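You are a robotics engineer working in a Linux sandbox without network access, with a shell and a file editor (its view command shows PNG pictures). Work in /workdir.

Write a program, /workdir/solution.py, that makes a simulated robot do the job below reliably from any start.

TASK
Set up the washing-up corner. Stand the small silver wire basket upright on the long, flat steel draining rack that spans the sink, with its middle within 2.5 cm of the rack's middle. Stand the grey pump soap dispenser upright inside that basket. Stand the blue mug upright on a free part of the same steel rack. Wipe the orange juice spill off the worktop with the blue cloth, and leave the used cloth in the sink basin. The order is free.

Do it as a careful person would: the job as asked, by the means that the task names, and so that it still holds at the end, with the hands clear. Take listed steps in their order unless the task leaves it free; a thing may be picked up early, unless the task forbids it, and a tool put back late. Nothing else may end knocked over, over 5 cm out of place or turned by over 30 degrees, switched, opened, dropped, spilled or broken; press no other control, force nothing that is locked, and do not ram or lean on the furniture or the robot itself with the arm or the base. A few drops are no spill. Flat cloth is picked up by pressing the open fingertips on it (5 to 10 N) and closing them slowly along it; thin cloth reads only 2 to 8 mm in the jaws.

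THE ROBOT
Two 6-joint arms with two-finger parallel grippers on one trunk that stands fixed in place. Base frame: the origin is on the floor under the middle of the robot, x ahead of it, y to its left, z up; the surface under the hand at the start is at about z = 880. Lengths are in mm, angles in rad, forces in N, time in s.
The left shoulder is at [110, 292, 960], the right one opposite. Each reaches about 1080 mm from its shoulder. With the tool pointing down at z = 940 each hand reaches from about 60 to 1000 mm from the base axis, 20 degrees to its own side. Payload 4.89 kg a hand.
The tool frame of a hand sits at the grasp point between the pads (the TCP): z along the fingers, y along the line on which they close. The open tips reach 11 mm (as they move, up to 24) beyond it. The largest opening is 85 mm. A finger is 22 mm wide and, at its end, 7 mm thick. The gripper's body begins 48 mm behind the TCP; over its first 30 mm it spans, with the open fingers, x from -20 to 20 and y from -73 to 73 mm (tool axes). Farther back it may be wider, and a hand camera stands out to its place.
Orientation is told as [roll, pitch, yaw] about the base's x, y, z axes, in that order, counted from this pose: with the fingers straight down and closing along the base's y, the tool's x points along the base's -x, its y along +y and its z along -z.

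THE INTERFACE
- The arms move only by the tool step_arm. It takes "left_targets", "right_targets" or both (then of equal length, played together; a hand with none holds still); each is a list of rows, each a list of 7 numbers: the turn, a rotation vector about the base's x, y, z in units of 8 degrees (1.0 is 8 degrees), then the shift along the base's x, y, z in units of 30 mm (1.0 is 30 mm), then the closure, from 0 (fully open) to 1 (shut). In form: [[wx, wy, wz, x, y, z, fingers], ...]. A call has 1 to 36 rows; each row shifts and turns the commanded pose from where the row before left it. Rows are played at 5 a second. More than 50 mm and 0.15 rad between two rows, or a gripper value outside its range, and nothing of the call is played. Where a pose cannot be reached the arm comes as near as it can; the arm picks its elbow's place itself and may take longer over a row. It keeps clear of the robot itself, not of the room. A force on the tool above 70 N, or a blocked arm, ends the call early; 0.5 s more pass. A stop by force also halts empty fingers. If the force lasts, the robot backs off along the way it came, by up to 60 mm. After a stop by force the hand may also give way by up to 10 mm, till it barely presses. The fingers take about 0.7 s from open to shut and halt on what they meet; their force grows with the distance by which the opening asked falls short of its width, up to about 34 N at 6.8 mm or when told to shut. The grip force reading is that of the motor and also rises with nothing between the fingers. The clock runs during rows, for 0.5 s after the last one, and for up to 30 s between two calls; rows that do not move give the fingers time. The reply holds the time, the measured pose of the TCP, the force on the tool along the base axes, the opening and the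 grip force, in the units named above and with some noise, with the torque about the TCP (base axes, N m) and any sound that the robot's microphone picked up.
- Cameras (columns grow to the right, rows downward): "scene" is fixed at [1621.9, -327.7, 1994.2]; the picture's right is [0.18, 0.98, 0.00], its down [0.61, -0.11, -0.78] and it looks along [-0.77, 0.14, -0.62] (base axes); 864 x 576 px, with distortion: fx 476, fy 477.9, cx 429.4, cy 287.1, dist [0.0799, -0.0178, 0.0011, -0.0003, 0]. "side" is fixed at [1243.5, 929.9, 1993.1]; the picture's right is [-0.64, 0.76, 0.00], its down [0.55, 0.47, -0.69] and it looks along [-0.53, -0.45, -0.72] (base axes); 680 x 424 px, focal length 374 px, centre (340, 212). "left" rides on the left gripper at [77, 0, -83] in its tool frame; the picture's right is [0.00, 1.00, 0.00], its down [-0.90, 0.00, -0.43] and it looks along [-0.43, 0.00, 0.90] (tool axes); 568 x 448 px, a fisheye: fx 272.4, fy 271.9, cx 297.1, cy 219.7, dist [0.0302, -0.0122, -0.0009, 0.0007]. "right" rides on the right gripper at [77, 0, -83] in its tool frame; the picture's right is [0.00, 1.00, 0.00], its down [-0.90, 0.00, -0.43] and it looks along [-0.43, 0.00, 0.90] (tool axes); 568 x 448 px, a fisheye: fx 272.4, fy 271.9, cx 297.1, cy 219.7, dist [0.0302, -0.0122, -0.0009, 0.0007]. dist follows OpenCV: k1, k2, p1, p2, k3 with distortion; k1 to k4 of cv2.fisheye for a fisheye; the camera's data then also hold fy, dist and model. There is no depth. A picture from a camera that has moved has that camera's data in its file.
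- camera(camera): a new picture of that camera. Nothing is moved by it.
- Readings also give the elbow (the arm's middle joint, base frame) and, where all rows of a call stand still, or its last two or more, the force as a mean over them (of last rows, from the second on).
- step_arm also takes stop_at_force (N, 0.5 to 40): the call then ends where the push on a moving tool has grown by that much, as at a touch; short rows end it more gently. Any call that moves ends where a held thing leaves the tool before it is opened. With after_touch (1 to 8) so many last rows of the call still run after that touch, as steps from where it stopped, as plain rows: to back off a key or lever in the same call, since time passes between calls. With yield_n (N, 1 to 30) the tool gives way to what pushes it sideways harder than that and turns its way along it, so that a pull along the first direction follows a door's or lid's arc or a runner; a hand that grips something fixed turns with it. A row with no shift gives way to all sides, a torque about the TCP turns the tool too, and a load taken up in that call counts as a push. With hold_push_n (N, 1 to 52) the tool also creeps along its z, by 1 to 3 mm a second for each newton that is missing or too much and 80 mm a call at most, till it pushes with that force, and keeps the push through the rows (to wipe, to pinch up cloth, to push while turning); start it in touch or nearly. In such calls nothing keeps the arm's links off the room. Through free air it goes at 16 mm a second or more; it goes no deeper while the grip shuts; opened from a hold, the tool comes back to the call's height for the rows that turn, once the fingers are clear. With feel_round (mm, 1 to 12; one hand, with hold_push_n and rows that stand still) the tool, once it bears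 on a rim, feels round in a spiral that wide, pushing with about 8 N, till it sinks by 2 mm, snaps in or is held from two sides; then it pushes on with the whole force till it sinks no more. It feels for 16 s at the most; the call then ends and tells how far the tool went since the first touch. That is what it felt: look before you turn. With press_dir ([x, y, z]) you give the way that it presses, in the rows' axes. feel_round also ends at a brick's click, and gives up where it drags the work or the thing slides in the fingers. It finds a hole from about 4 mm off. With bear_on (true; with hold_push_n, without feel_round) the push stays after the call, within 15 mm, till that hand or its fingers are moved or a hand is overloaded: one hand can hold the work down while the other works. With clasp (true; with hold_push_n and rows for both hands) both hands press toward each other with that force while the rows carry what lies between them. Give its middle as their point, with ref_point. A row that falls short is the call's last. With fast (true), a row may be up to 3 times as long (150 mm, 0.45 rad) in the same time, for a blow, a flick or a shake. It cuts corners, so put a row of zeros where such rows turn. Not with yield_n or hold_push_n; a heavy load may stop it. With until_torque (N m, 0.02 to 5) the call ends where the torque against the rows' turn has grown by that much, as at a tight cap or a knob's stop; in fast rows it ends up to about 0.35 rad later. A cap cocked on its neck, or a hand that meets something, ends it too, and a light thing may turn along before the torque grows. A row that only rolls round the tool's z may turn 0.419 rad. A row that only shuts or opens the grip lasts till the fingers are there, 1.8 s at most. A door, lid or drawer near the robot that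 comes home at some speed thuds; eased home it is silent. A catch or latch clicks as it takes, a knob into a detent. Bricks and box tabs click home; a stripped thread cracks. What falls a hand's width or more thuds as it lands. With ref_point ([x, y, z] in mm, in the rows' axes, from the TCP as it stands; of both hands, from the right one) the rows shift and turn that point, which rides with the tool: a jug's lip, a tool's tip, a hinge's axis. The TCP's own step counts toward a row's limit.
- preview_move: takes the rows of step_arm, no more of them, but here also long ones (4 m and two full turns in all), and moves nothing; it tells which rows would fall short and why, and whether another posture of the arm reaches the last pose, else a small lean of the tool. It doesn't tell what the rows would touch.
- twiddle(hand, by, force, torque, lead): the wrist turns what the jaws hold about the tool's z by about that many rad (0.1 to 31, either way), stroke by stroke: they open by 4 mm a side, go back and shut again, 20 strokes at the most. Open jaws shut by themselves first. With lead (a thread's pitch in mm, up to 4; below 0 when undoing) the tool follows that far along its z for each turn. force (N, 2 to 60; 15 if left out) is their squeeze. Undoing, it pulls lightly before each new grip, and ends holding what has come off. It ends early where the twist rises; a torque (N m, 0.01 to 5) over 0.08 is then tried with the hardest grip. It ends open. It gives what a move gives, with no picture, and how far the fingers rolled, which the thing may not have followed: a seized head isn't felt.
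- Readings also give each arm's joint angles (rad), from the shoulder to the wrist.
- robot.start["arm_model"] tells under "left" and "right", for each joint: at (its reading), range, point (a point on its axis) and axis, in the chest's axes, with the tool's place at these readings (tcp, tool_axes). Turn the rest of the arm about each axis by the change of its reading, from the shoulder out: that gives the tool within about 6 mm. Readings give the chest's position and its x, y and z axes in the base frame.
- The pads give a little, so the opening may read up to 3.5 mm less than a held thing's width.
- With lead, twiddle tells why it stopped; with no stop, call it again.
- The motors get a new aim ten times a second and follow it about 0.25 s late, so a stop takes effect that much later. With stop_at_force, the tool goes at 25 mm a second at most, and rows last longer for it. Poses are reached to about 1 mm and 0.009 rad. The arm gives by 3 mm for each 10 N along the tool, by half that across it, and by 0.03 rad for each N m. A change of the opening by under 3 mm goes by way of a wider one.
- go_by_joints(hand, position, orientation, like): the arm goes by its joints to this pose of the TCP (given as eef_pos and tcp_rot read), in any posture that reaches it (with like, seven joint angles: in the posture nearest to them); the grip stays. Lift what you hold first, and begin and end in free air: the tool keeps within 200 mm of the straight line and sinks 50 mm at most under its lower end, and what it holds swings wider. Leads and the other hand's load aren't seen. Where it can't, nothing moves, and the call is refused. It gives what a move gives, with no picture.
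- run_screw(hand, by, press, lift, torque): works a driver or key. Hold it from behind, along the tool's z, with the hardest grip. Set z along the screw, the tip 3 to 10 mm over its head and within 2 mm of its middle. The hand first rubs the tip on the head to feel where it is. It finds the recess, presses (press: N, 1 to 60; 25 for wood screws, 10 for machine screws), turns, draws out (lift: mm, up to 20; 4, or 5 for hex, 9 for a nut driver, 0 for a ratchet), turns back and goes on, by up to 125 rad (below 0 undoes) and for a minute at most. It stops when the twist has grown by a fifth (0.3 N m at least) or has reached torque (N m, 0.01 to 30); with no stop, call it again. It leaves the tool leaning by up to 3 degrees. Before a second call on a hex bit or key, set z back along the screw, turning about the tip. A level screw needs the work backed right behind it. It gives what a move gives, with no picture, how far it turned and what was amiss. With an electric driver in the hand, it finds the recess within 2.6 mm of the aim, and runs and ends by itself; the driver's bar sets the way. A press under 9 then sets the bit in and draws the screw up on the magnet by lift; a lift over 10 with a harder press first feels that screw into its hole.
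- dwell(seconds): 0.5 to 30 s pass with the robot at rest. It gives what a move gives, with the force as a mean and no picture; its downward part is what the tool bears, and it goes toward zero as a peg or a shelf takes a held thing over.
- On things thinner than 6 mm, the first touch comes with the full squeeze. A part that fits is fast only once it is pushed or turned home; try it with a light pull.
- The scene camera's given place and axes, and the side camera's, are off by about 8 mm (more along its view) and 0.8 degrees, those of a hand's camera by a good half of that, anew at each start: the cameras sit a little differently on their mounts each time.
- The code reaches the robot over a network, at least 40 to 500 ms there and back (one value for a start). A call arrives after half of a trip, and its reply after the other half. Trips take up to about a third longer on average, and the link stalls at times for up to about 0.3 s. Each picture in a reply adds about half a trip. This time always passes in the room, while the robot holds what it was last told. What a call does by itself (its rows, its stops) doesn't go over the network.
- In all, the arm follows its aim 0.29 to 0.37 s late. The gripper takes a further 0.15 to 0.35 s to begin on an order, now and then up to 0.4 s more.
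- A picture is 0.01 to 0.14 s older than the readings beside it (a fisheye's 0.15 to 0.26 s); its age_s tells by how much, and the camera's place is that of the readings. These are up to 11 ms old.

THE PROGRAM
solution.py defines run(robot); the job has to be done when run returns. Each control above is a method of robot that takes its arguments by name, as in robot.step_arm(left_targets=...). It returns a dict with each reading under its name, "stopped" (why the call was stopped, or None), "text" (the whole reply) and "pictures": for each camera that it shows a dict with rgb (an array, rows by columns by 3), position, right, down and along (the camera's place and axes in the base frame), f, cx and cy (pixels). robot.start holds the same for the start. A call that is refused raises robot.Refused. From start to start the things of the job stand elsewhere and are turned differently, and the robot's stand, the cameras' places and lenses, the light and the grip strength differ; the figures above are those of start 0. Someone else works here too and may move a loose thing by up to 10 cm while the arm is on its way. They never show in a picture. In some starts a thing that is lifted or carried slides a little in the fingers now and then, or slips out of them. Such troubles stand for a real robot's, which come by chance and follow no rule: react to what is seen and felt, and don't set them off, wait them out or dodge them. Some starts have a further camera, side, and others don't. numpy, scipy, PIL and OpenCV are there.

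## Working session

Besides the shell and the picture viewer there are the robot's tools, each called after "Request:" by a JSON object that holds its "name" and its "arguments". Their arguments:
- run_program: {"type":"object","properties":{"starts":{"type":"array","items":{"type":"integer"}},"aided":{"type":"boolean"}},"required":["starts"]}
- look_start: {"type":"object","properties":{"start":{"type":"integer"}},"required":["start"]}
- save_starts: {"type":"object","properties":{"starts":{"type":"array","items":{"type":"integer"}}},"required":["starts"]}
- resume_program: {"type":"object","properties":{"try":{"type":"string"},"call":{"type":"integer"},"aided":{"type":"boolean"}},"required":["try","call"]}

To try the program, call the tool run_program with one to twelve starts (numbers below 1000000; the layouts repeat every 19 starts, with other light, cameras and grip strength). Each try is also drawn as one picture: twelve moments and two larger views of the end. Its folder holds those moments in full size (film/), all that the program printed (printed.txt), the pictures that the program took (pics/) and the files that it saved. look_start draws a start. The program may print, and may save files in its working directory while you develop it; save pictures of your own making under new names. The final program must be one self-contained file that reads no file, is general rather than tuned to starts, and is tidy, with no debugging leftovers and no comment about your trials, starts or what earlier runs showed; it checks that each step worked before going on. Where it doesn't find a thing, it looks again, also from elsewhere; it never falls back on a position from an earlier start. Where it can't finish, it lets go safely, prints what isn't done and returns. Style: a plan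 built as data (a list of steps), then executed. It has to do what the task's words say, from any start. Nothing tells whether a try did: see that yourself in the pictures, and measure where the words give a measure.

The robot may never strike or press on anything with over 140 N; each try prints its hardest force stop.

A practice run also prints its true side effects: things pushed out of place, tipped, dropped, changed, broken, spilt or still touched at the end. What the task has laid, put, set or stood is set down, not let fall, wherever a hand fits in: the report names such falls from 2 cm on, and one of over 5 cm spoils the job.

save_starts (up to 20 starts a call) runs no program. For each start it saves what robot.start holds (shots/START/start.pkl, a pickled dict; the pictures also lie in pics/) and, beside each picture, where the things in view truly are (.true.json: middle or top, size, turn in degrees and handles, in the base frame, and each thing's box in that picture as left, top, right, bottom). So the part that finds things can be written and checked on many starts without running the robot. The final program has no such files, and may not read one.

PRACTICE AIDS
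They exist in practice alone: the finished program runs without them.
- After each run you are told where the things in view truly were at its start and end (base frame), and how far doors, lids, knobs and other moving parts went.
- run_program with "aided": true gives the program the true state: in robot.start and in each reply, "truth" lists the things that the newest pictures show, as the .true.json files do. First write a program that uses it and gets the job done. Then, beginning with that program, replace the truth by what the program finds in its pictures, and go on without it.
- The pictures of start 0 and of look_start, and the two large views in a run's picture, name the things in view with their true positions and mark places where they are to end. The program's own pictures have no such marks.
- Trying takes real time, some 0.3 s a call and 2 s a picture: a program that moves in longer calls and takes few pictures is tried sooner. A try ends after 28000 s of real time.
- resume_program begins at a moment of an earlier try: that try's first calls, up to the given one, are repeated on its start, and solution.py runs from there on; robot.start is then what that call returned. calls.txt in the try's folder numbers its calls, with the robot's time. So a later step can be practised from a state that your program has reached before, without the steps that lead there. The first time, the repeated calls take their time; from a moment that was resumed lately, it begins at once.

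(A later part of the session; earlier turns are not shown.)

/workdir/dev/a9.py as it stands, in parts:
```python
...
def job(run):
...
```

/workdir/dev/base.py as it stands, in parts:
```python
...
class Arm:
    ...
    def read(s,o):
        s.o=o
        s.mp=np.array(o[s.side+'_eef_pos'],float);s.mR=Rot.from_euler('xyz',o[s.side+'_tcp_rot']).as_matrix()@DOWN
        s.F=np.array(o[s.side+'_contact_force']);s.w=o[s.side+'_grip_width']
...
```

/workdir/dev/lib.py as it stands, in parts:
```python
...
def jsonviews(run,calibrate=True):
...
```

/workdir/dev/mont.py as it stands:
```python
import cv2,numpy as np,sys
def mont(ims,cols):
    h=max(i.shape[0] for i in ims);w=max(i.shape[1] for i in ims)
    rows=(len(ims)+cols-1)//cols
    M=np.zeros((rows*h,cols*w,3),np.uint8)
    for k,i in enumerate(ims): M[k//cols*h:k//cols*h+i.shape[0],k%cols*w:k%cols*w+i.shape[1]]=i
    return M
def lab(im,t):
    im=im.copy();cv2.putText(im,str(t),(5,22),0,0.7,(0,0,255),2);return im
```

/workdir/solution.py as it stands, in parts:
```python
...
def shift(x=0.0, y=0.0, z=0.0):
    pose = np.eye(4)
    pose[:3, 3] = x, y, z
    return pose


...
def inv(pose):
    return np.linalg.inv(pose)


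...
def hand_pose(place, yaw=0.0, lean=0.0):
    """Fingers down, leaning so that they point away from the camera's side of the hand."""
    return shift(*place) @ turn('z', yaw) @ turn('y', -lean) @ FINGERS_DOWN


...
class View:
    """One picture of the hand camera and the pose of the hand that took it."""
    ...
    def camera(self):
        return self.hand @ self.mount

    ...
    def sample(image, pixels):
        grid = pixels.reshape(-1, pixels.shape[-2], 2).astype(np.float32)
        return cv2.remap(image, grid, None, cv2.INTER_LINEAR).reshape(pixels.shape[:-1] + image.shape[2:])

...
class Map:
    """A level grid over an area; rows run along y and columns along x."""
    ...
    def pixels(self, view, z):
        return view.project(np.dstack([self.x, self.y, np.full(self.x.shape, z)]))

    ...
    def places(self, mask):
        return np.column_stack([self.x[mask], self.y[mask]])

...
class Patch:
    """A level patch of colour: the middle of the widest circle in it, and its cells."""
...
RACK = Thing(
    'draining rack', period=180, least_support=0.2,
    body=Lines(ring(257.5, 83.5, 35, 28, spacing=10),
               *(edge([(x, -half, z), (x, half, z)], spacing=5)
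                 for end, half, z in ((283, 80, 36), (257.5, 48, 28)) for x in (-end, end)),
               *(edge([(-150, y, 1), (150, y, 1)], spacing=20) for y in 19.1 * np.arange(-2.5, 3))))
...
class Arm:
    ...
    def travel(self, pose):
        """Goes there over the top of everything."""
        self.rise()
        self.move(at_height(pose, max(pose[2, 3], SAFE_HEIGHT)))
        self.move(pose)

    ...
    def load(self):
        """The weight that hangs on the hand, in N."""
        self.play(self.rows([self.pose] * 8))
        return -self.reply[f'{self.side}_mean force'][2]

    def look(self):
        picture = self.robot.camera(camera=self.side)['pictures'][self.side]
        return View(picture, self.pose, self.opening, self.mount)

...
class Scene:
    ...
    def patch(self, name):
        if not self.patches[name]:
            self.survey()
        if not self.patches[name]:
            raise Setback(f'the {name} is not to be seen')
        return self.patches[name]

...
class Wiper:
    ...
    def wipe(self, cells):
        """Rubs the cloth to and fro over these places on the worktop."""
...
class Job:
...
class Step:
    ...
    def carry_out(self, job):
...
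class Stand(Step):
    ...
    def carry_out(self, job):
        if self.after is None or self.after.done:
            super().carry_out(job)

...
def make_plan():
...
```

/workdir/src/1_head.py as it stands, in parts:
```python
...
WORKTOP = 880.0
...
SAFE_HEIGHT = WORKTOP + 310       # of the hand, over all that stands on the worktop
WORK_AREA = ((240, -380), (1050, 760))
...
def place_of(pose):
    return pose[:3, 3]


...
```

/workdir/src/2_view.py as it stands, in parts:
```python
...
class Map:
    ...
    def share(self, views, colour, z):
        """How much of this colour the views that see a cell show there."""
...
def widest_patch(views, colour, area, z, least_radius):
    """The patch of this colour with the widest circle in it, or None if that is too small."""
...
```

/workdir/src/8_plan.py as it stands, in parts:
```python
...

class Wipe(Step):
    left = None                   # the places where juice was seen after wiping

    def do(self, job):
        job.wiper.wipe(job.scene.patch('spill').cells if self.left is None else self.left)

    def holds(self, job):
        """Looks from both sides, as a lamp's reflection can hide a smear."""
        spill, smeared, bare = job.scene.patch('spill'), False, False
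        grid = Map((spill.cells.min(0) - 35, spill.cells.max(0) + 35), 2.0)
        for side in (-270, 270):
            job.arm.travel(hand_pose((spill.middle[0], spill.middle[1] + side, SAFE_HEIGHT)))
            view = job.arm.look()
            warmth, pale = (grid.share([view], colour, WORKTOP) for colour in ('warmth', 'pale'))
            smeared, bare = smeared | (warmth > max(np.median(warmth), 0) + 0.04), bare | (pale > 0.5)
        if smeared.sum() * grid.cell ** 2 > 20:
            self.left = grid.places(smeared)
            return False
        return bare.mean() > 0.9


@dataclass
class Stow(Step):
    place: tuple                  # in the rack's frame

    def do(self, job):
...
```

```bash
cd /workdir; cat src/2_view.py; cat dev/chk019.py dev/chk019b.py; ls runs | tail -30
```

```text
# ---------------------------------------------------------------- pictures

class View:
    """One picture of the hand camera and the pose of the hand that took it."""

    def __init__(self, picture, hand, opening, mount):
        self.picture, self.rgb = picture, np.ascontiguousarray(picture['rgb'])
        self.focal = np.array([picture['f'], picture['fy']])
        self.centre = np.array([picture['cx'], picture['cy']])
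        self.dist = np.asarray(picture['dist'], float)
        self.hand, self.opening, self.mount = hand, opening, mount
        self.fields = {}

    @property
    def camera(self):
        return self.hand @ self.mount

    def bend(self, angle):
        a2, k = angle * angle, self.dist
        return 1 + a2 * (k[0] + a2 * (k[1] + a2 * (k[2] + a2 * k[3])))

    def project(self, points, pose=np.eye(4)):
        c = apply(inv(self.camera) @ pose, points)
        r = np.hypot(c[..., 0], c[..., 1]) + 1e-9
        angle = np.minimum(np.arctan2(r, c[..., 2]), 1.5)
        return c[..., :2] * (angle * self.bend(angle) / r)[..., None] * self.focal + self.centre

    def ray(self, pixel):
        """The unit ray through a pixel, in the camera's own axes."""
        xy = (pixel - self.centre) / self.focal
        bent = angle = np.linalg.norm(xy) + 1e-9
        for _ in range(6):
            angle = bent / self.bend(angle)
        return np.r_[xy * np.sin(angle) / bent, np.cos(angle)]

    @staticmethod
    def sample(image, pixels):
        grid = pixels.reshape(-1, pixels.shape[-2], 2).astype(np.float32)
        return cv2.remap(image, grid, None, cv2.INTER_LINEAR).reshape(pixels.shape[:-1] + image.shape[2:])

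    def cover(self, mask, points, pose):
        cv2.fillConvexPoly(mask, cv2.convexHull(self.project(points, pose).astype(np.int32)), 0)

    @cached_property
    def clear(self):
        """1 where the picture shows the room, 0 on the gripper and outside the lens."""
        mask = np.zeros(self.rgb.shape[:2], np.float32)
        cv2.circle(mask, tuple(int(c) for c in self.centre), int(1.1 * self.focal[0]), 1, -1)
        for part in gripper_parts(self.opening):
            self.cover(mask, part, self.hand)
        return cv2.erode(mask, np.ones((7, 7)), borderValue=0)

    @cached_property
    def legible(self):
        """Like `clear`, but also 0 in glare."""
        shaded = cv2.dilate((self.rgb.min(2) < 251).astype(np.float32), np.ones((3, 3)))
        return self.clear * cv2.GaussianBlur(shaded, (0, 0), 1)

    def with_mask(self, mask):
        other = View(self.picture, self.hand, self.opening, self.mount)
        other.clear = mask
        return other

    def without(self, points, pose):
        """This view with the hull of these points blanked out."""
        mask = np.ones_like(self.clear)
        self.cover(mask, points, pose)
        return self.with_mask(self.clear * cv2.erode(mask, np.ones((9, 9))))

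    def lines(self, blur):
        """The doubled direction of the edge at each pixel, of a length up to 1."""
        if blur not in self.fields:
            self.fields[blur] = cv2.GaussianBlur(edge_field(self.rgb) * self.clear[..., None], (0, 0), blur)
        return self.fields[blur]

    @cached_property
    def balanced(self):
        """Red, green and blue, scaled so that the pale worktop is 1 in each; glare stays white."""
        rgb = cv2.GaussianBlur(self.rgb.astype(np.float32), (0, 0), 0.8)
        seen = rgb[self.clear > 0]
        grey = seen[(seen.max(1) < 250) & (seen.min(1) > 0.72 * seen.max(1))]
        pale = grey[grey.mean(1) >= np.median(grey.mean(1))]
        cast = np.median(pale / pale.mean(1, keepdims=True), 0)
        level = np.float32(np.percentile(seen.mean(1), 70))
        return np.moveaxis(np.minimum(rgb / cast, 255 / cast.max()) / level, -1, 0)

    @cached_property
    def blue(self):
        r, g, b = self.balanced
        return np.clip(((b - r) / (b + 0.1) - 0.1) / 0.1, 0, 1) * (b > g - 0.01) * self.clear

    @cached_property
    def warmth(self):
        r, _, b = self.balanced
        return (r - b) / (r + 0.1) * self.clear

    @cached_property
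    def orange(self):
        """Yellow counts too where the red is overexposed."""
        r, g, b = self.balanced
        hue = (g - b) / np.maximum(r - b, 1e-3)
        fitting = (hue > 0.25) & ((hue < 0.8) | (self.rgb[..., 0] > 245))
        return np.clip((self.warmth - 0.13) / 0.1, 0, 1) * fitting

    @cached_property
    def pale(self):
        r, _, b = self.balanced
        return (r > 0.5) * (np.abs(r - b) < 0.12) * self.clear


def gripper_parts(opening):
    """Corner points of the gripper's convex parts, in the tool frame."""
    def slab(depth, outline):
        return np.array([(x, y, z) for y, z in outline for x in (-depth, depth)], float)

    y = opening / 2
    tip = np.sqrt(57.0 ** 2 - (y - 5) ** 2) - 33.4
    finger = slab(10, [(y, tip), (y + 8.5, tip), (y + 14, tip - 20), (y + 14, tip - 40), (y, tip - 40)])
    knuckle = slab(19.5, [(y + 3, tip - 43), (y + 13, tip - 41), (y + 32, tip - 54), (y + 33, tip - 70),
                          (60, -62), (42, -90), (5, -84)])
    palm = slab(32, [(-29, -63), (29, -63), (40, -100), (-40, -100)])
    return [part * (1, side, 1) for part in (finger, knuckle) for side in (1, -1)] + [palm]


def edge_field(rgb):
    """Doubled edge directions; faint edges count for more near white, where the camera flattens them."""
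    image = cv2.GaussianBlur(rgb.astype(np.float32), (0, 0), 0.7)
    gx, gy = (cv2.Sobel(image, cv2.CV_32F, *order) / 8 for order in ((1, 0), (0, 1)))
    xx, yy, xy = (gx * gx).mean(2), (gy * gy).mean(2), (gx * gy).mean(2)
    grain = np.interp(image.mean(2), (0, 150, 250), (1, 2, 0.7)).astype(np.float32)
    scale = (np.sqrt(xx + yy) + 2 * grain) * np.sqrt(xx + yy + grain ** 2)
    return np.dstack([yy - xx, -2 * xy]) / scale[..., None]


class Map:
    """A level grid over an area; rows run along y and columns along x."""

    def __init__(self, area, cell):
        self.low, self.cell = np.asarray(area[0], float), cell
        self.x, self.y = np.meshgrid(*(np.arange(area[0][i], area[1][i], cell) for i in (0, 1)))

    def pixels(self, view, z):
        return view.project(np.dstack([self.x, self.y, np.full(self.x.shape, z)]))

    def place(self, column_row):
        return self.low + self.cell * np.asarray(column_row, float)

    def places(self, mask):
        return np.column_stack([self.x[mask], self.y[mask]])

    def share(self, views, colour, z):
        """How much of this colour the views that see a cell show there."""
        total, seen = 0.0, 0.0
        for view in views:
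            pixels = self.pixels(view, z)
            total, seen = total + view.sample(getattr(view, colour), pixels), seen + view.sample(view.clear, pixels)
        return total / np.maximum(seen, min(2, len(views)))


@dataclass
class Patch:
    """A level patch of colour: the middle of the widest circle in it, and its cells."""
    middle: np.ndarray
    cells: np.ndarray = None


def widest_patch(views, colour, area, z, least_radius):
    """The patch of this colour with the widest circle in it, or None if that is too small."""
    grid = Map(area, 3.0)
    mask = ndimage.binary_closing(grid.share(views, colour, z) > 0.7, iterations=2)
    depth = ndimage.distance_transform_edt(mask)
    deepest = np.unravel_index(ndimage.gaussian_filter(depth, 2).argmax(), depth.shape)
    if grid.cell * depth[deepest] < least_radius:
        return None
    labels = ndimage.label(mask)[0]
    return Patch(np.r_[grid.place(deepest[::-1]), z], grid.places(mask & (labels == labels[deepest])))
import sys
sys.argv=sys.argv[:1]+sys.argv[1:]
exec(open('/workdir/dev/lib.py').read())
batch=sys.argv[1];starts=sys.argv[2:]
tiles=[]
for s in starts:
    V=jsonviews(f'{batch}_start{s}')
    sp=widest_patch(V[:6],'orange',WORK_AREA,WORKTOP,15)
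    g=Map(around(sp.middle,130),1.2)
    def best(vs):
        return max(vs,key=lambda v:v.sample(v.clear,g.pixels(v,WORKTOP)).mean()/ (1+np.linalg.norm(place_of(v.camera)-sp.middle)/3000))
    before=best(V[:6])
    cands=V[-5:-3]
    row=[before]+[V[-4]]
    ims=[v.sample(v.rgb,g.pixels(v,WORKTOP))[...,::-1] for v in row]
    t=np.hstack(ims).copy();cv2.putText(t,f'{s}',(3,14),0,0.5,(0,0,255),1);tiles.append(t)
    print(s,'spill at',sp.middle,'area',len(sp.cells)*9,'orange after',(g.share([V[-4]],'orange',WORKTOP)>0.5).sum()*1.44,os.path.basename(V[-4].file))
while len(tiles)%3: tiles.append(np.zeros_like(tiles[0]))
h,w=min(t.shape[0] for t in tiles),min(t.shape[1] for t in tiles)
tiles=[cv2.copyMakeBorder(t[:h,:w],2,2,4,4,cv2.BORDER_CONSTANT) for t in tiles]
cv2.imwrite(f'/workdir/dev/spill_{batch}.png',np.vstack([np.hstack(tiles[i:i+3]) for i in range(0,len(tiles),3)]))
import sys
exec(open('/workdir/dev/lib.py').read())
batch=sys.argv[1];starts=sys.argv[2:]
tiles=[]
for s in starts:
    V=jsonviews(f'{batch}_start{s}')
    sp=widest_patch(V[:6],'orange',WORK_AREA,WORKTOP,15)
    g=Map(around(sp.middle,130),1.2)
    cells=g.places(g.share([V[-4]],'orange',WORKTOP)>0.5)-sp.middle[:2]
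    last=V[-2:]
    r=best_fit(RACK,last,candidates(RACK,last,SINK_AREA,RACK_FLOOR))
    b=best_fit(BASKET,last,candidates(BASKET,last,around(place_of(r),110),RACK_FLOOR))
    print(s,'orange cells from spill: x',cells[:,0].min().round(),cells[:,0].max().round(),'| basket middle - rack middle',None if b is None else (place_of(b)-place_of(r))[:2])
    v=last[1]
    im=cv2.resize(v.rgb[...,::-1],None,fx=1.6,fy=1.6,interpolation=cv2.INTER_CUBIC)
    c=v.project(place_of(r)+(-50,0,70))*1.6
    t=cv2.getRectSubPix(im,(420,300),(float(c[0]),float(c[1])));cv2.putText(t,f'{s}',(3,14),0,0.5,(0,0,255),1);tiles.append(t)
while len(tiles)%3: tiles.append(np.zeros_like(tiles[0]))
cv2.imwrite(f'/workdir/dev/end_{batch}.png',np.vstack([np.hstack(tiles[i:i+3]) for i in range(0,len(tiles),3)]))
019_start211
020_start212
020_start213
020_start214
020_start215
020_start216
020_start217
020_start218
020_start219
020_start220
020_start221
020_start222
020_start223
021_start213
021_start221
022_start221
023_start221
024_start213
025_start224
025_start225
025_start226
025_start227
025_start228
025_start229
025_start230
025_start231
025_start232
025_start233
025_start234
025_start235
```

```bash
cd /workdir; cp solution.py dev/solution_025.py
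python3 - <<'E'
p='src/8_plan.py'
s=open(p).read()
old='''        """Looks from both sides, as a lamp's reflection can hide a smear."""
        spill, smeared, bare = job.scene.patch('spill'), False, False
        grid = Map((spill.cells.min(0) - 35, spill.cells.max(0) + 35), 2.0)
'''
new='''        """Looks along the wiped strip from both ends, as a lamp's reflection can hide a smear."""
        spill, smeared, bare = job.scene.patch('spill'), False, False
        grid = Map((spill.cells.min(0) - (10, 35), spill.cells.max(0) + (10, 35)), 2.0)
'''
assert old in s
open(p,'w').write(s.replace(old,new))
E
cat dev/build.sh; dev/build.sh; diff solution.py dev/solution_025.py; python3 -c "import ast;ast.parse(open('solution.py').read())"; cat dev/lib.py
```

```text
#!/bin/bash
# build.sh            -> final solution;  build.sh "0,1,2,3" -> with the dev hook and these steps
cd /workdir; cat src/*.py > solution.py
if [ -n "$1" ]; then cat dev/hook.py >> solution.py; echo "_STEPS = ($1,)" >> solution.py; fi
python -c "import solution"; rm -rf __pycache__; wc -l solution.py
1283 solution.py
1202c1202
<         """Looks along the wiped strip from both ends, as a lamp's reflection can hide a smear."""
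---
>         """Looks from both sides, as a lamp's reflection can hide a smear."""
1204c1204
<         grid = Map((spill.cells.min(0) - (10, 35), spill.cells.max(0) + (10, 35)), 2.0)
---
>         grid = Map((spill.cells.min(0) - 35, spill.cells.max(0) + 35), 2.0)
import sys,pickle,glob,os,time
sys.path.insert(0,'/workdir/dev')
from mont import mont,lab
exec(''.join(open(f).read() for f in sorted(glob.glob('/workdir/src/*.py'))))
np.set_printoptions(precision=1,suppress=True,linewidth=180)
def oldview(f,mount=None):
    d=pickle.load(open(f,'rb'));H=np.eye(4);H[:3,:3]=d['R'];H[:3,3]=d['p'];p=d['pic']
    if mount is None:
        C=np.eye(4);C[:3,:3]=np.array([p['right'],p['down'],p['along']]).T;C[:3,3]=p['position']
        C[:3,:3]=Rotation.from_matrix(C[:3,:3]).as_matrix();mount=inv(H)@C
    v=View(p,H,85.,mount);v.truth={t['name']:t for t in d['truth'] or []};return v
def survey(run):
    v0=oldview(run+'/v0.pkl');return [oldview(f'{run}/v{k}.pkl',v0.mount) for k in range(6)]
def startview(s,side='left'):
    d=pickle.load(open(f'/workdir/shots/{s}/start.pkl','rb'));p=d['pictures'][side]
    H=np.eye(4);H[:3,:3]=Rotation.from_euler('xyz',d[side+'_tcp_rot']).as_matrix()@FINGERS_DOWN[:3,:3];H[:3,3]=d[side+'_eef_pos']
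    C=np.eye(4);C[:3,:3]=np.array([p['right'],p['down'],p['along']]).T;C[:3,3]=p['position'];C[:3,:3]=Rotation.from_matrix(C[:3,:3]).as_matrix()
    return View(p,H,d[side+'_grip_width'],inv(H)@C)
def draw(v,model,pose,im=None,k=2,col=(0,0,255)):
    if im is None: im=cv2.resize(v.rgb[...,::-1],None,fx=k,fy=k,interpolation=cv2.INTER_CUBIC)
    P,S=getattr(model,'body',model).seen_from(apply(inv(pose),place_of(v.camera)))
    for q in v.project(P,pose): cv2.circle(im,tuple(np.round(((q+.5)*k-.5)*8).astype(int).tolist()),8,col,-1,cv2.LINE_AA,3)
    return im
def crop(v,im,model,pose,k,size):
    c=(v.project(model.points,pose).mean(0)*k).astype(int)
    return cv2.getRectSubPix(im,size,(float(c[0]),float(c[1])))
def showpose(p): return f'{place_of(p)} yaw {yaw_of(p):.1f} tilt {tilt_of(p):.1f}'
AREA=((250,-350),(1000,700))
def truepose(T,model):
    if model is RACK:
        t=T.get('wire draining rack');return None if t is None else shift(*t['top'])@turn('z',t['yaw']+90)
    if model is BASKET:
        t=T.get('wire sponge basket');return None if t is None else shift(*t['top'])@turn('z',t['yaw'])@shift(-35,0,-4)
    if model is DISPENSER:
        t=T.get('soap dispenser');return None if t is None else shift(*t['centre'])@turn('z',t['yaw']-90)@shift(0,0,-79)
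    t=T.get('mug');return None if t is None else shift(*t['centre'])@turn('z',t['yaw'])@shift(-19,0,-47)
def calsurvey(run):
    V=survey(run);m=mount_by_fingers(V[0])
    for v in V:v.mount=m
    m2=mount_by_corners(V)
    V=[oldview(f'{run}/v{k}.pkl',m2) for k in range(6)]
    return V
OPEN=dict(b0=38,b1=38,b2=5.6,b3=5.6,b4=5.6,d2=60,d3=58,d4=58,d5=58,m3=78,m4=78,m5=78)
def get(s,n):
    run=f'/workdir/runs/005_start{s}';f=f'{run}/{n}.pkl'
    if not os.path.exists(f):return None
    v=oldview(f,pickle.load(open(run+'/mount.pk','rb')));v.opening=OPEN.get(n,85);return v

def err(M,p,p0):
    if p is None:return 'None'
    return f"{place_of(p)-place_of(p0)} {(yaw_of(p)-yaw_of(p0)+180)%360-180:.0f}".replace('  ',' ')
def runviews(run):
    run=(glob.glob(f'/workdir/runs/{run}') or glob.glob(f'/workdir/runs/{run}*'))[0]
    D=pickle.load(open(run+'/views.pkl','rb'));F=sorted(glob.glob(run+'/pics/*_left.png'),key=lambda f:int(os.path.basename(f).split('_')[0]))[-len(D):]
    V=[]
    for i,(d,f) in enumerate(zip(D,F)):
        p=dict(d['pic']);p['rgb']=cv2.imread(f)[...,::-1]
        v=View(p,d['hand'],d['opening'],D[-1]['mount']);v.truth=d['truth'];v.call=d['call'];v.file=f;V.append(v)
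    return V
import json
def jsonviews(run,calibrate=True):
    run=f'/workdir/runs/{run}';F=sorted(glob.glob(run+'/pics/*_left.png'));P=[]
    for f in F:
        p=json.load(open(f[:-3]+'json'));p['rgb']=cv2.imread(f)[...,::-1]
        C=shift(*p['position']);C[:3,:3]=Rotation.from_matrix(np.transpose([p[k] for k in ('right','down','along')])).as_matrix();P.append((p,C,f))
    H0=shift(*place_of(P[0][1]))@FINGERS_DOWN@shift(-77,0,83);m=inv(H0)@P[0][1]
    V=[]
    for p,C,f in P[1:]:
        v=View(p,C@inv(m),85.,m);v.file=f;V.append(v)
    if calibrate:
        m=mount_by_fingers(V[0])
        for v in V: v.mount=m
        m=mount_by_corners(V[:6]);W=[]
        for v in V:
            w=View(v.picture,v.hand,85.,m);w.file=v.file;W.append(w)
        V=W
    return V
```

```bash
cd /workdir; cat > dev/chkwipe.py <<'E'
import sys
exec(open('/workdir/dev/lib.py').read())
for run in sys.argv[1:]:
    V=jsonviews(run)
    sp=widest_patch(V[:6],'orange',WORK_AREA,WORKTOP,15)
    out=[]
    pairs=[i for i in range(6,len(V)-1) if np.linalg.norm(place_of(V[i].hand)-(sp.middle[0],sp.middle[1]-270,SAFE_HEIGHT))<25 and np.linalg.norm(place_of(V[i+1].hand)-(sp.middle[0],sp.middle[1]+270,SAFE_HEIGHT))<25]
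    for i in pairs:
        res=[]
        for m in ((35,35),(10,35)):
            grid=Map((sp.cells.min(0)-m,sp.cells.max(0)+m),2.0);sm=bare=False
            for v in V[i:i+2]:
                w,p=(grid.share([v],c,WORKTOP) for c in ('warmth','pale'))
                sm,bare=sm|(w>max(np.median(w),0)+0.04),bare|(p>0.5)
            res.append((int(sm.sum()*4),round(float(bare.mean()),2)))
        out.append(res)
    print(run,'spill',sp.middle[:2],'extent',sp.cells.min(0)-sp.middle[:2],sp.cells.max(0)-sp.middle[:2],out)
E
python3 dev/chkwipe.py $(cd runs; ls -d 025_* 023_*) 2>&1 | tail -20
```

```text
Traceback (most recent call last):
  File "/workdir/dev/chkwipe.py", line 7, in <module>
    pairs=[i for i in range(6,len(V)-1) if np.linalg.norm(place_of(V[i].hand)-(sp.middle[0],sp.middle[1]-270,SAFE_HEIGHT))<25 and np.linalg.norm(place_of(V[i+1].hand)-(sp.middle[0],sp.middle[1]+270,SAFE_HEIGHT))<25]
                                                                               ^^^^^^^^^
AttributeError: 'NoneType' object has no attribute 'middle'
```

```bash
cd /workdir; python3 dev/chkwipe.py $(cd runs; ls -d 025_*) 2>&1 | tail -20; ls runs/023_start221/pics | head -40
```

```text
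025_start224 spill [381. 310.] extent [-33. -42.] [27. 36.] [[(0, 1.0), (0, 1.0)]]
025_start225 spill [381. 313.] extent [-33. -45.] [30. 36.] [[(0, 1.0), (0, 1.0)]]
025_start226 spill [381. 313.] extent [-33. -45.] [30. 33.] [[(8, 1.0), (16, 1.0)]]
025_start227 spill [480. 316.] extent [-30. -45.] [30. 30.] [[(0, 1.0), (0, 1.0)]]
025_start228 spill [378. 313.] extent [-33. -45.] [30. 36.] [[(0, 1.0), (0, 1.0)]]
025_start229 spill [378. 316.] extent [-30. -45.] [30. 33.] [[(0, 1.0), (0, 1.0)]]
025_start230 spill [378. 316.] extent [-33. -48.] [30. 30.] [[(0, 1.0), (0, 1.0)]]
025_start231 spill [477. 319.] extent [-30. -48.] [30. 30.] [[(144, 1.0), (0, 1.0)], [(0, 1.0), (0, 1.0)]]
025_start232 spill [378. 265.] extent [-30. -45.] [30. 33.] [[(0, 1.0), (0, 1.0)]]
025_start233 spill [378. 265.] extent [-30. -45.] [30. 33.] [[(0, 1.0), (0, 1.0)]]
025_start234 spill [381. 313.] extent [-33. -45.] [27. 33.] [[(40, 1.0), (40, 1.0)], [(0, 1.0), (0, 1.0)]]
025_start235 spill [378. 313.] extent [-30. -42.] [30. 36.] [[(0, 1.0), (0, 1.0)]]
233_left.json
233_left.png
234_right.json
234_right.png
237_left.json
237_left.png
240_left.json
240_left.png
241_left.json
241_left.png
243_left.json
243_left.png
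254_left.json
254_left.png
257_left.json
257_left.png
258_left.json
258_left.png
260_left.json
260_left.png
271_left.json
271_left.png
```

```bash
cd /workdir; python3 - <<'E'
p='src/8_plan.py'
s=open(p).read()
a=s.index('class Wipe(Step):'); b=s.index('@dataclass\nclass Stow')
new='''class Wipe(Step):
    left = None                   # where to wipe again
    leeway = (10, 35)             # how far beyond the spill the hand may go, as other things stand close by

    def do(self, job):
        job.wiper.wipe(job.scene.patch('spill').cells if self.left is None else self.left)

    def holds(self, job):
        """Looks from both sides, as a lamp's reflection can hide a smear; stray drops earn one more pass."""
        spill, smeared, bare = job.scene.patch('spill'), False, False
        low, high = spill.cells.min(0) - self.leeway, spill.cells.max(0) + self.leeway
        stray = (25 if self.left is None else 0, 0)
        grid = Map((low - stray, high + stray), 2.0)
        for side in (-270, 270):
            job.arm.travel(hand_pose((spill.middle[0], spill.middle[1] + side, SAFE_HEIGHT)))
            view = job.arm.look()
            warmth, pale = (grid.share([view], colour, WORKTOP) for colour in ('warmth', 'pale'))
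            smeared, bare = smeared | (warmth > max(np.median(warmth), 0) + 0.04), bare | (pale > 0.5)
        if smeared.sum() * grid.cell ** 2 > 20:
            self.left = np.clip(grid.places(smeared), low, high)
            return False
        return bare.mean() > 0.9


'''
open(p,'w').write(s[:a]+new+s[b:])
E
dev/build.sh; diff dev/solution_025.py solution.py; python3 -c "
import numpy as np
c=np.array([[40.,1],[40.,9]]);low,high=c.min(0),c.max(0)
print(np.linspace(low[0], high[0], 2 * int((high[0] - low[0]) / 30 + 1) + 1)[1::2])"
```

```text
1286 solution.py
1196c1196,1197
<     left = None                   # the places where juice was seen after wiping
---
>     left = None                   # where to wipe again
>     leeway = (10, 35)             # how far beyond the spill the hand may go, as other things stand close by
1202c1203
<         """Looks from both sides, as a lamp's reflection can hide a smear."""
---
>         """Looks from both sides, as a lamp's reflection can hide a smear; stray drops earn one more pass."""
1204c1205,1207
<         grid = Map((spill.cells.min(0) - 35, spill.cells.max(0) + 35), 2.0)
---
>         low, high = spill.cells.min(0) - self.leeway, spill.cells.max(0) + self.leeway
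>         stray = (25 if self.left is None else 0, 0)
>         grid = Map((low - stray, high + stray), 2.0)
1211c1214
<             self.left = grid.places(smeared)
---
>             self.left = np.clip(grid.places(smeared), low, high)
[40.]
```

Request:
{"name": "run_program", "arguments": {"starts": [231]}}

```text
start 231: the program ran to its end; ended at 426 s after 255 calls; force stops 0; side effects: none; picture: runs/026_start231/film.png
truly, at the start (base frame, mm): wire sponge basket top [448.0, 140.0, 884.0], turned -90.0 degrees; wire draining rack top [787.0, 545.0, 849.0], turned -90.0 degrees; soap dispenser middle [470.0, 20.0, 959.0], turned -90.0 degrees; mug middle [933.0, 376.0, 927.0], turned 180.0 degrees; dish cloth middle [549.0, -184.0, 896.0], its own corners [[512.0, -139.0, 881.0], [479.0, -215.0, 881.0], [621.0, -233.0, 881.0], [625.0, -63.0, 892.0]], 29% lying open; sink top [690.0, 880.0, 683.0], turned -90.0 degrees; soap pump middle [466.0, 20.0, 1073.0], slid to -0.0 (shut 0.0, open 12.0); pump collar middle [470.0, 20.0, 973.0], turned -90.0 degrees; sponge middle [610.0, 350.0, 896.0]; bottle brush middle [653.0, 150.0, 912.0], turned -90.0 degrees; dish brush middle [657.0, -180.0, 900.0], turned -91.0 degrees; side plate middle [790.0, 60.0, 890.0], turned -90.0 degrees
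truly, at the end (base frame, mm): wire sponge basket top [821.0, 547.0, 854.0], turned 0.0 degrees; wire draining rack top [787.0, 545.0, 849.0], turned -90.0 degrees; soap dispenser middle [805.0, 546.0, 934.0], turned 0.0 degrees; mug middle [605.0, 532.0, 897.0], turned -137.0 degrees; dish cloth middle [677.0, 830.0, 703.0], its own corners [[654.0, 879.0, 684.0], [616.0, 826.0, 685.0], [700.0, 798.0, 683.0], [721.0, 833.0, 683.0]], 17% lying open; sink top [690.0, 880.0, 683.0], turned -90.0 degrees; soap pump middle [805.0, 542.0, 1048.0], slid to -0.0 (shut 0.0, open 12.0); pump collar middle [805.0, 546.0, 948.0], turned 0.0 degrees; outer shelf hook middle [937.0, 708.0, 1036.0], slid to 0.0 (shut 0.0, open -15.0); steel flask middle [967.0, 630.0, 1021.0], turned -89.0 degrees; inner shelf hook middle [937.0, 748.0, 1036.0], slid to 0.0 (shut 0.0, open -40.0); green spout cover middle [930.0, 846.0, 1057.0], turned to 175.9 degrees (shut 0.0, open 176.0); spout seal middle [978.0, 743.0, 1027.0], turned -90.0 degrees; sealing ring middle [985.0, 741.0, 1024.0], turned -90.0 degrees; tap spout middle [874.0, 934.0, 1063.0], turned to 0.0 degrees (shut 0.0, open -50.0); flask lid with green cover middle [989.0, 845.0, 1044.0], turned -91.0 degrees
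truly, parts that move: soap pump slides from 0 (shut) to 12 (open) mm: -0 at the start, -0 to -0 on the way, -0 at the end; yellow cover release button slides from 0 (shut) to 3 (open) mm: -0 at the start, -0 to -0 on the way, -0 at the end; yellow spout cover turns from 0 (shut) to 176 (open) degrees: -0 at the start, -0 to -0 on the way, -0 at the end; outer shelf hook slides from 0 (shut) to -15 (open) mm: 0 at the start, 0 to 0 on the way, 0 at the end; spray bottle trigger turns from 0 (shut) to 20 (open) degrees: -0 at the start, -0 to -0 on the way, -0 at the end; inner shelf hook slides from 0 (shut) to -40 (open) mm: 0 at the start, 0 to 0 on the way, 0 at the end; bottle holder slides from 0 (shut) to 350 (open) mm: 0.1 at the start, 0.1 to 0.1 on the way, 0.1 at the end; green spout cover turns from 0 (shut) to 176 (open) degrees: 175.9 at the start, 175.9 to 175.9 on the way, 175.9 at the end
stand the mug on a free part of the rack: the mug is no longer where it was
```

```bash
cd /workdir; wc -l solution.py; cat src/*.py | diff - solution.py && echo "solution.py = clean build"; python3 dev/chkwipe.py 026_start231
cat > dev/rewipe2.py <<'E'
import sys
exec(open('/workdir/dev/lib.py').read())
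rows=[]
for run in sys.argv[1:]:
    V=jsonviews(run)
    sp=widest_patch(V[:6],'orange',WORK_AREA,WORKTOP,15)
    g=Map((sp.middle[:2]-(90,110),sp.middle[:2]+(190,110)),0.8)
    pairs=[i for i in range(6,len(V)-1) if np.linalg.norm(place_of(V[i].hand)-(sp.middle[0],sp.middle[1]-270,SAFE_HEIGHT))<25 and np.linalg.norm(place_of(V[i+1].hand)-(sp.middle[0],sp.middle[1]+270,SAFE_HEIGHT))<25]
    before=max(V[:6],key=lambda v:v.sample(v.clear,g.pixels(v,WORKTOP)).mean()/(1+np.linalg.norm(place_of(v.camera)-sp.middle)/3000))
    vs=[before]+[V[i] for i in pairs]
    ims=[v.sample(v.rgb,g.pixels(v,WORKTOP))[...,::-1].copy() for v in vs]
    for k,im in enumerate(ims): cv2.putText(im,f'{run} '+('before' if k==0 else f'after wipe {k}'),(3,14),0,0.45,(0,0,255),1)
    while len(ims)<3: ims.append(np.zeros_like(ims[0]))
    rows.append(np.hstack([im[:270,:345] for im in ims[:3]]))
cv2.imwrite('/workdir/dev/rewipe2.png',np.vstack(rows))
E
python3 dev/rewipe2.py 025_start231 026_start231
```

```text
1286 solution.py
solution.py = clean build
026_start231 spill [477. 319.] extent [-30. -48.] [30. 30.] [[(0, 1.0), (0, 1.0)]]
```

View /workdir/dev/rewipe2.png

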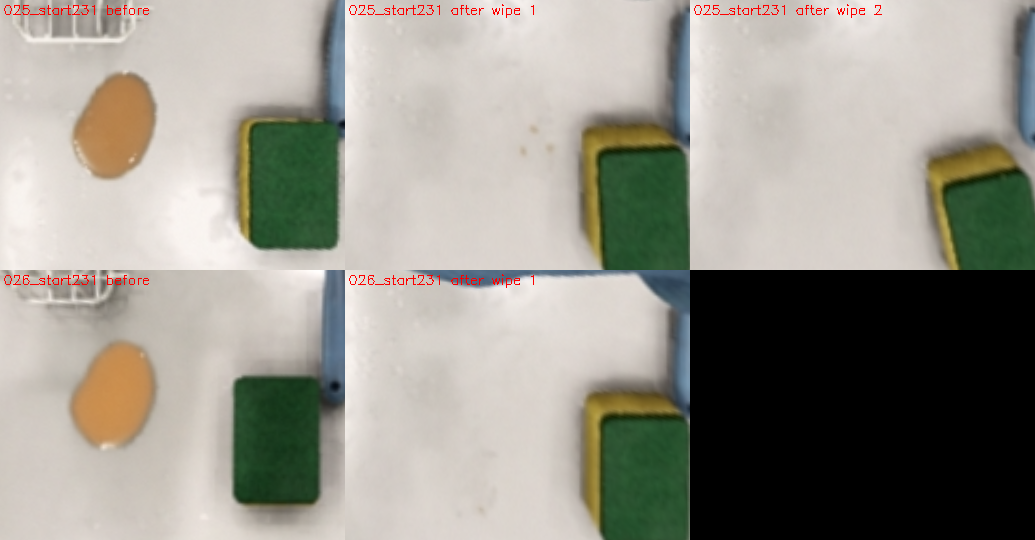

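```bash
cd /workdir; cat dev/mkresume.py; echo ------; sed -n '195,290p' runs/025_start231/calls.txt | cut -c1-150
```

```text
import sys,pickle,numpy as np
run,case=sys.argv[1:3]
mount,mid,cells=pickle.load(open(f'/tmp/{run}.pk','rb'))
dy=-50 if '213' in run else 0
s=open('/workdir/dev/solution_021.py').read()+f'''

def run(robot):
    start = dict(robot.start); start['pictures'] = {{c: robot.camera(camera=c)['pictures'][c] for c in ('left', 'right')}}
    robot.start = start
    job, plan = Job(robot), make_plan()
    job.arm.mount = np.array({mount.tolist()}); job.scene.surveys = 1
    job.scene.poses[RACK] = shift(687, 545 + {dy}, 849)
    job.scene.patches['spill'] = Patch(np.array({mid.tolist()}), np.array({cells.tolist()}))
    job.arm.closure = 1.0
    wipe, stow = plan[4], plan[5]
    if {case!r} == 'smear':
        job.wiper.origin = np.array([455., -190, 880])
        print('holds', wipe.holds(job), None if wipe.left is None else (wipe.left.min(0), wipe.left.max(0)))
    else:
        print('opening', job.arm.opening)
        job.wiper.release()
    wipe.carry_out(job); stow.carry_out(job)
    print('done', wipe.done, stow.done)
'''
open('/workdir/solution.py','w').write(s)
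------
195 337.2 s step_arm
196 340.0 s step_arm
197 342.8 s step_arm
198 344.0 s step_arm
199 346.8 s step_arm
200 349.6 s step_arm
201 350.7 s step_arm
202 353.5 s step_arm
203 356.3 s step_arm
204 359.0 s step_arm
205 360.2 s step_arm
206 362.1 s step_arm
207 363.3 s step_arm
208 363.4 s camera
209 367.2 s step_arm
210 368.4 s step_arm
211 368.6 s camera
212 368.8 s camera
213 371.7 s step_arm
214 371.8 s camera
215 374.9 s step_arm
216 377.4 s step_arm
217 378.8 s step_arm
218 380.7 s step_arm
219 382.7 s step_arm
220 385.2 s step_arm
221 386.4 s step_arm
222 388.6 s step_arm
223 389.7 s step_arm
224 389.9 s camera
225 393.6 s step_arm
226 394.7 s step_arm
227 394.9 s camera
228 395.1 s camera
229 398.3 s step_arm
230 398.4 s camera
231 401.3 s step_arm
232 409.3 s step_arm
233 412.5 s step_arm
234 414.4 s step_arm
235 416.8 s step_arm
236 419.4 s step_arm
237 420.4 s step_arm
238 421.4 s step_arm
239 421.5 s camera
240 422.8 s step_arm
241 422.9 s preview_move
242 423.0 s preview_move
243 425.4 s step_arm
244 426.6 s step_arm
245 426.7 s camera
246 426.9 s preview_move
247 430.0 s step_arm
248 431.2 s step_arm
249 431.4 s camera
```

```bash
cd /workdir; cp solution.py dev/solution_026.py
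python3 - <<'E'
exec(open('/workdir/dev/lib.py').read())
V=jsonviews('025_start231')
sp=widest_patch(V[:6],'orange',WORK_AREA,WORKTOP,15)
s=open('/workdir/dev/solution_026.py').read()+f'''

def run(robot):
    start = dict(robot.start); start['pictures'] = {{c: robot.camera(camera=c)['pictures'][c] for c in ('left', 'right')}}
    robot.start = start
    job, plan = Job(robot), make_plan()
    job.arm.mount = np.array({V[0].mount.tolist()}); job.scene.surveys = 1
    job.scene.poses[RACK] = shift(787, 545, 849)
    job.scene.patches['spill'] = Patch(np.array({sp.middle.tolist()}), np.array({sp.cells.tolist()}))
    job.arm.closure = 1.0
    wipe, stow = plan[4], plan[5]
    job.wiper.origin = np.array([549., -184, 880])
    print('holds', wipe.holds(job), None if wipe.left is None else (wipe.left.min(0), wipe.left.max(0)))
    wipe.carry_out(job); stow.carry_out(job)
    print('done', wipe.done, stow.done)
'''
open('/workdir/solution.py','w').write(s)
E
tail -14 solution.py | cut -c1-160
```

```text
def run(robot):
    start = dict(robot.start); start['pictures'] = {c: robot.camera(camera=c)['pictures'][c] for c in ('left', 'right')}
    robot.start = start
    job, plan = Job(robot), make_plan()
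    job.arm.mount = np.array([[0.010502663833107124, -0.8994442782474952, -0.43690924043816093, 78.05296645034333], [0.9999441599057528, 0.009958730568433834, 0
    job.scene.poses[RACK] = shift(787, 545, 849)
    job.scene.patches['spill'] = Patch(np.array([477.0, 319.0, 880.0]), np.array([[477.0, 271.0], [480.0, 271.0], [483.0, 271.0], [486.0, 271.0], [489.0, 271.0]
    job.arm.closure = 1.0
    wipe, stow = plan[4], plan[5]
    job.wiper.origin = np.array([549., -184, 880])
    print('holds', wipe.holds(job), None if wipe.left is None else (wipe.left.min(0), wipe.left.max(0)))
    wipe.carry_out(job); stow.carry_out(job)
    print('done', wipe.done, stow.done)
```

Request:
{"name": "resume_program", "arguments": {"try": "025_start231", "call": 206}}

```text
start 231: the program ran to its end; ended at 427 s after 39 calls; force stops 0; side effects: none; picture: runs/027_start231/film.png
truly, at the start (base frame, mm): wire sponge basket top [448.0, 140.0, 884.0], turned -90.0 degrees; wire draining rack top [787.0, 545.0, 849.0], turned -90.0 degrees; soap dispenser middle [470.0, 20.0, 959.0], turned -90.0 degrees; mug middle [933.0, 376.0, 927.0], turned 180.0 degrees; dish cloth middle [549.0, -184.0, 896.0], its own corners [[512.0, -139.0, 881.0], [479.0, -215.0, 881.0], [621.0, -233.0, 881.0], [625.0, -63.0, 892.0]], 29% lying open; sink top [690.0, 880.0, 683.0], turned -90.0 degrees; soap pump middle [466.0, 20.0, 1073.0], slid to -0.0 (shut 0.0, open 12.0); pump collar middle [470.0, 20.0, 973.0], turned -90.0 degrees; sponge middle [610.0, 350.0, 896.0]; bottle brush middle [653.0, 150.0, 912.0], turned -90.0 degrees; dish brush middle [657.0, -180.0, 900.0], turned -91.0 degrees; side plate middle [790.0, 60.0, 890.0], turned -90.0 degrees
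truly, at the end (base frame, mm): wire sponge basket top [817.0, 547.0, 854.0], turned 1.0 degrees; wire draining rack top [787.0, 545.0, 849.0], turned -90.0 degrees; soap dispenser middle [801.0, 547.0, 934.0], turned 0.0 degrees; mug middle [614.0, 529.0, 897.0], turned -115.0 degrees; dish cloth middle [678.0, 832.0, 701.0], its own corners [[647.0, 884.0, 684.0], [630.0, 831.0, 686.0], [716.0, 810.0, 687.0], [714.0, 827.0, 683.0]], 18% lying open; sink top [690.0, 880.0, 683.0], turned -90.0 degrees; tap spout middle [874.0, 934.0, 1063.0], turned to 0.0 degrees (shut 0.0, open -50.0); green spout cover middle [930.0, 846.0, 1057.0], turned to 175.9 degrees (shut 0.0, open 176.0); inner shelf hook middle [937.0, 748.0, 1036.0], slid to 0.0 (shut 0.0, open -40.0); outer shelf hook middle [937.0, 708.0, 1036.0], slid to 0.0 (shut 0.0, open -15.0); soap pump middle [801.0, 543.0, 1048.0], slid to -0.0 (shut 0.0, open 12.0); flask lid with green cover middle [989.0, 845.0, 1044.0], turned -91.0 degrees; spout seal middle [978.0, 743.0, 1027.0], turned -90.0 degrees; wire drying shelf top [1005.0, 815.0, 1022.0], turned -90.0 degrees; sealing ring middle [985.0, 741.0, 1024.0], turned -90.0 degrees; tap lever middle [923.0, 953.0, 966.0], turned to -0.0 degrees (shut 0.0, open 28.0)
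truly, parts that move: soap pump slides from 0 (shut) to 12 (open) mm: -0 at the start, -0 to -0 on the way, -0 at the end; yellow cover release button slides from 0 (shut) to 3 (open) mm: -0 at the start, -0 to -0 on the way, -0 at the end; yellow spout cover turns from 0 (shut) to 176 (open) degrees: -0 at the start, -0 to -0 on the way, -0 at the end; outer shelf hook slides from 0 (shut) to -15 (open) mm: 0 at the start, 0 to 0 on the way, 0 at the end; spray bottle trigger turns from 0 (shut) to 20 (open) degrees: -0 at the start, -0 to -0 on the way, -0 at the end; inner shelf hook slides from 0 (shut) to -40 (open) mm: 0 at the start, 0 to 0 on the way, 0 at the end; bottle holder slides from 0 (shut) to 350 (open) mm: 0.1 at the start, 0.1 to 0.1 on the way, 0.1 at the end; green spout cover turns from 0 (shut) to 176 (open) degrees: 175.9 at the start, 175.9 to 175.9 on the way, 175.9 at the end
holds False (array([517., 306.]), array([517., 330.]))
done True True
```

```bash
cd /workdir; dev/build.sh; diff solution.py dev/solution_026.py && echo "clean build restored"; ls runs | tail -2; ls runs/$(ls runs | tail -1)/pics | grep left.png
```

```text
1286 solution.py
clean build restored
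026_start231
027_start231
241_left.png
246_left.png
251_left.png
252_left.png
254_left.png
265_left.png
268_left.png
269_left.png
271_left.png
282_left.png
```

```bash
cd /workdir; cat src/*.py | diff - solution.py && echo "solution.py = clean build"
python3 - <<'E'
exec(open('/workdir/dev/lib.py').read())
V=jsonviews('025_start231')
sp=widest_patch(V[:6],'orange',WORK_AREA,WORKTOP,15)
mount=V[0].mount
raw=jsonviews('025_start231',calibrate=False)[0].mount
g=Map((sp.middle[:2]-(90,110),sp.middle[:2]+(190,110)),0.8)
ims=[]
for n,label in ((251,'before 2nd wipe'),(268,'after 2nd wipe'),(271,'after, other side')):
    f=f'/workdir/runs/027_start231/pics/{n}_left.png'
    p=json.load(open(f[:-3]+'json'));p['rgb']=cv2.imread(f)[...,::-1]
    C=shift(*p['position']);C[:3,:3]=Rotation.from_matrix(np.transpose([p[k] for k in ('right','down','along')])).as_matrix()
    v=View(p,C@inv(raw),85.,mount);print(n,place_of(v.hand))
    im=v.sample(v.rgb,g.pixels(v,WORKTOP))[...,::-1].copy();cv2.putText(im,f'{n} {label}',(3,14),0,0.45,(0,0,255),1);ims.append(im)
cv2.imwrite('/workdir/dev/rewipe3.png',np.hstack(ims))
E
```

```text
solution.py = clean build
251 [ 477.   589.8 1190.5]
268 [ 477.   587.8 1193.6]
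271 [ 684.4  824.3 1191.3]
```

View /workdir/dev/rewipe3.png

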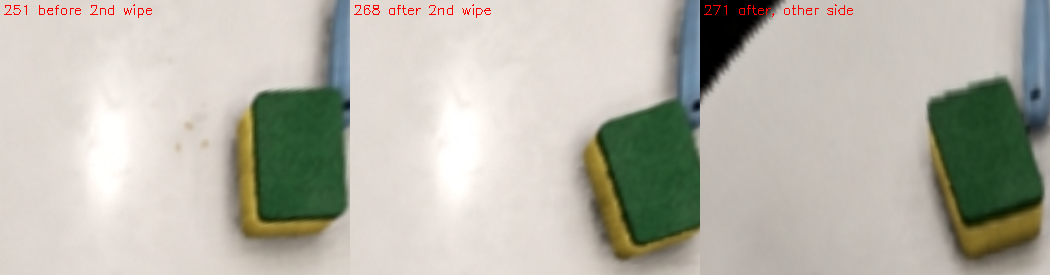

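```bash
cd /workdir; python3 - <<'E'
p='src/8_plan.py'
s=open(p).read()
a=s.index('class Wipe(Step):'); b=s.index('@dataclass\nclass Stow')
new='''class Wipe(Step):
    left = None                   # where to wipe again

    def do(self, job):
        """Never wipes outside the lanes of the first pass, as other things may stand close by."""
        cells = job.scene.patch('spill').cells
        if self.left is not None:
            cells = np.clip(self.left, cells.min(0) + (10, -35), cells.max(0) - (10, -35))
        job.wiper.wipe(cells)

    def holds(self, job):
        """Looks from both sides, as a lamp's reflection can hide a smear; stray drops earn one more pass."""
        spill, smeared, bare = job.scene.patch('spill'), False, False
        margin = (35 if self.left is None else 10, 35)
        grid = Map((spill.cells.min(0) - margin, spill.cells.max(0) + margin), 2.0)
        for side in (-270, 270):
            job.arm.travel(hand_pose((spill.middle[0], spill.middle[1] + side, SAFE_HEIGHT)))
            view = job.arm.look()
            warmth, pale = (grid.share([view], colour, WORKTOP) for colour in ('warmth', 'pale'))
            smeared, bare = smeared | (warmth > max(np.median(warmth), 0) + 0.04), bare | (pale > 0.5)
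        if smeared.sum() * grid.cell ** 2 > 20:
            self.left = grid.places(smeared)
            return False
        return bare.mean() > 0.9


'''
open(p,'w').write(s[:a]+new+s[b:])
E
dev/build.sh; cp solution.py dev/solution_028.py
python3 - <<'E'
exec(open('/workdir/dev/lib.py').read())
V=jsonviews('025_start231')
sp=widest_patch(V[:6],'orange',WORK_AREA,WORKTOP,15)
s=open('/workdir/dev/solution_028.py').read()+f'''

def run(robot):
    start = dict(robot.start); start['pictures'] = {{c: robot.camera(camera=c)['pictures'][c] for c in ('left', 'right')}}
    robot.start = start
    job, plan = Job(robot), make_plan()
    job.arm.mount = np.array({V[0].mount.tolist()}); job.scene.surveys = 1
    job.scene.poses[RACK] = shift(787, 545, 849)
    job.scene.patches['spill'] = Patch(np.array({sp.middle.tolist()}), np.array({sp.cells.tolist()}))
    job.arm.closure = 1.0
    wipe, stow = plan[4], plan[5]
    job.wiper.origin = np.array([549., -184, 880])
    print('holds', wipe.holds(job), None if wipe.left is None else (wipe.left.min(0), wipe.left.max(0)))
    wipe.carry_out(job); stow.carry_out(job)
    print('done', wipe.done, stow.done)
'''
open('/workdir/solution.py','w').write(s)
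E
```

```text
1288 solution.py
```

Request:
{"name": "resume_program", "arguments": {"try": "025_start231", "call": 206}}

```text
start 231: the program ran to its end; ended at 427 s after 39 calls; force stops 0; side effects: none; picture: runs/028_start231/film.png
truly, at the start (base frame, mm): wire sponge basket top [448.0, 140.0, 884.0], turned -90.0 degrees; wire draining rack top [787.0, 545.0, 849.0], turned -90.0 degrees; soap dispenser middle [470.0, 20.0, 959.0], turned -90.0 degrees; mug middle [933.0, 376.0, 927.0], turned 180.0 degrees; dish cloth middle [549.0, -184.0, 896.0], its own corners [[512.0, -139.0, 881.0], [479.0, -215.0, 881.0], [621.0, -233.0, 881.0], [625.0, -63.0, 892.0]], 29% lying open; sink top [690.0, 880.0, 683.0], turned -90.0 degrees; soap pump middle [466.0, 20.0, 1073.0], slid to -0.0 (shut 0.0, open 12.0); pump collar middle [470.0, 20.0, 973.0], turned -90.0 degrees; sponge middle [610.0, 350.0, 896.0]; bottle brush middle [653.0, 150.0, 912.0], turned -90.0 degrees; dish brush middle [657.0, -180.0, 900.0], turned -91.0 degrees; side plate middle [790.0, 60.0, 890.0], turned -90.0 degrees
truly, at the end (base frame, mm): wire sponge basket top [817.0, 547.0, 854.0], turned 1.0 degrees; wire draining rack top [787.0, 545.0, 849.0], turned -90.0 degrees; soap dispenser middle [801.0, 547.0, 934.0], turned 0.0 degrees; mug middle [614.0, 529.0, 897.0], turned -115.0 degrees; dish cloth middle [680.0, 833.0, 701.0], its own corners [[651.0, 884.0, 684.0], [629.0, 833.0, 685.0], [719.0, 819.0, 683.0], [712.0, 828.0, 683.0]], 18% lying open; sink top [690.0, 880.0, 683.0], turned -90.0 degrees; tap spout middle [874.0, 934.0, 1063.0], turned to 0.0 degrees (shut 0.0, open -50.0); green spout cover middle [930.0, 846.0,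 1057.0], turned to 175.9 degrees (shut 0.0, open 176.0); inner shelf hook middle [937.0, 748.0, 1036.0], slid to 0.0 (shut 0.0, open -40.0); outer shelf hook middle [937.0, 708.0, 1036.0], slid to 0.0 (shut 0.0, open -15.0); flask lid with green cover middle [989.0, 845.0, 1044.0], turned -91.0 degrees; soap pump middle [801.0, 543.0, 1048.0], slid to -0.0 (shut 0.0, open 12.0); spout seal middle [978.0, 743.0, 1027.0], turned -90.0 degrees; wire drying shelf top [1005.0, 815.0, 1022.0], turned -90.0 degrees; sealing ring middle [985.0, 741.0, 1024.0], turned -90.0 degrees; tap lever middle [923.0, 953.0, 966.0], turned to -0.0 degrees (shut 0.0, open 28.0)
truly, parts that move: soap pump slides from 0 (shut) to 12 (open) mm: -0 at the start, -0 to -0 on the way, -0 at the end; dishwasher program dial turns from 0 (shut) to 240 (open) degrees: 0 at the start, 0 to 0 on the way, 0 at the end; tap spout turns from 0 (shut) to -50 (open) degrees: 0 at the start, 0 to 0 on the way, 0 at the end; green spout cover turns from 0 (shut) to 176 (open) degrees: 175.9 at the start, 175.9 to 175.9 on the way, 175.9 at the end; inner shelf hook slides from 0 (shut) to -40 (open) mm: 0 at the start, 0 to 0 on the way, 0 at the end; outer shelf hook slides from 0 (shut) to -15 (open) mm: 0 at the start, 0 to 0 on the way, 0 at the end; tap lever turns from 0 (shut) to 28 (open) degrees: -0 at the start, -0 to -0 on the way, -0 at the end; tap temperature hub turns from -25 (shut) to 35 (open) degrees: 0 at the start, 0 to 0 on the way, 0 at the end
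holds False (array([528., 306.]), array([540., 332.]))
done True True
```

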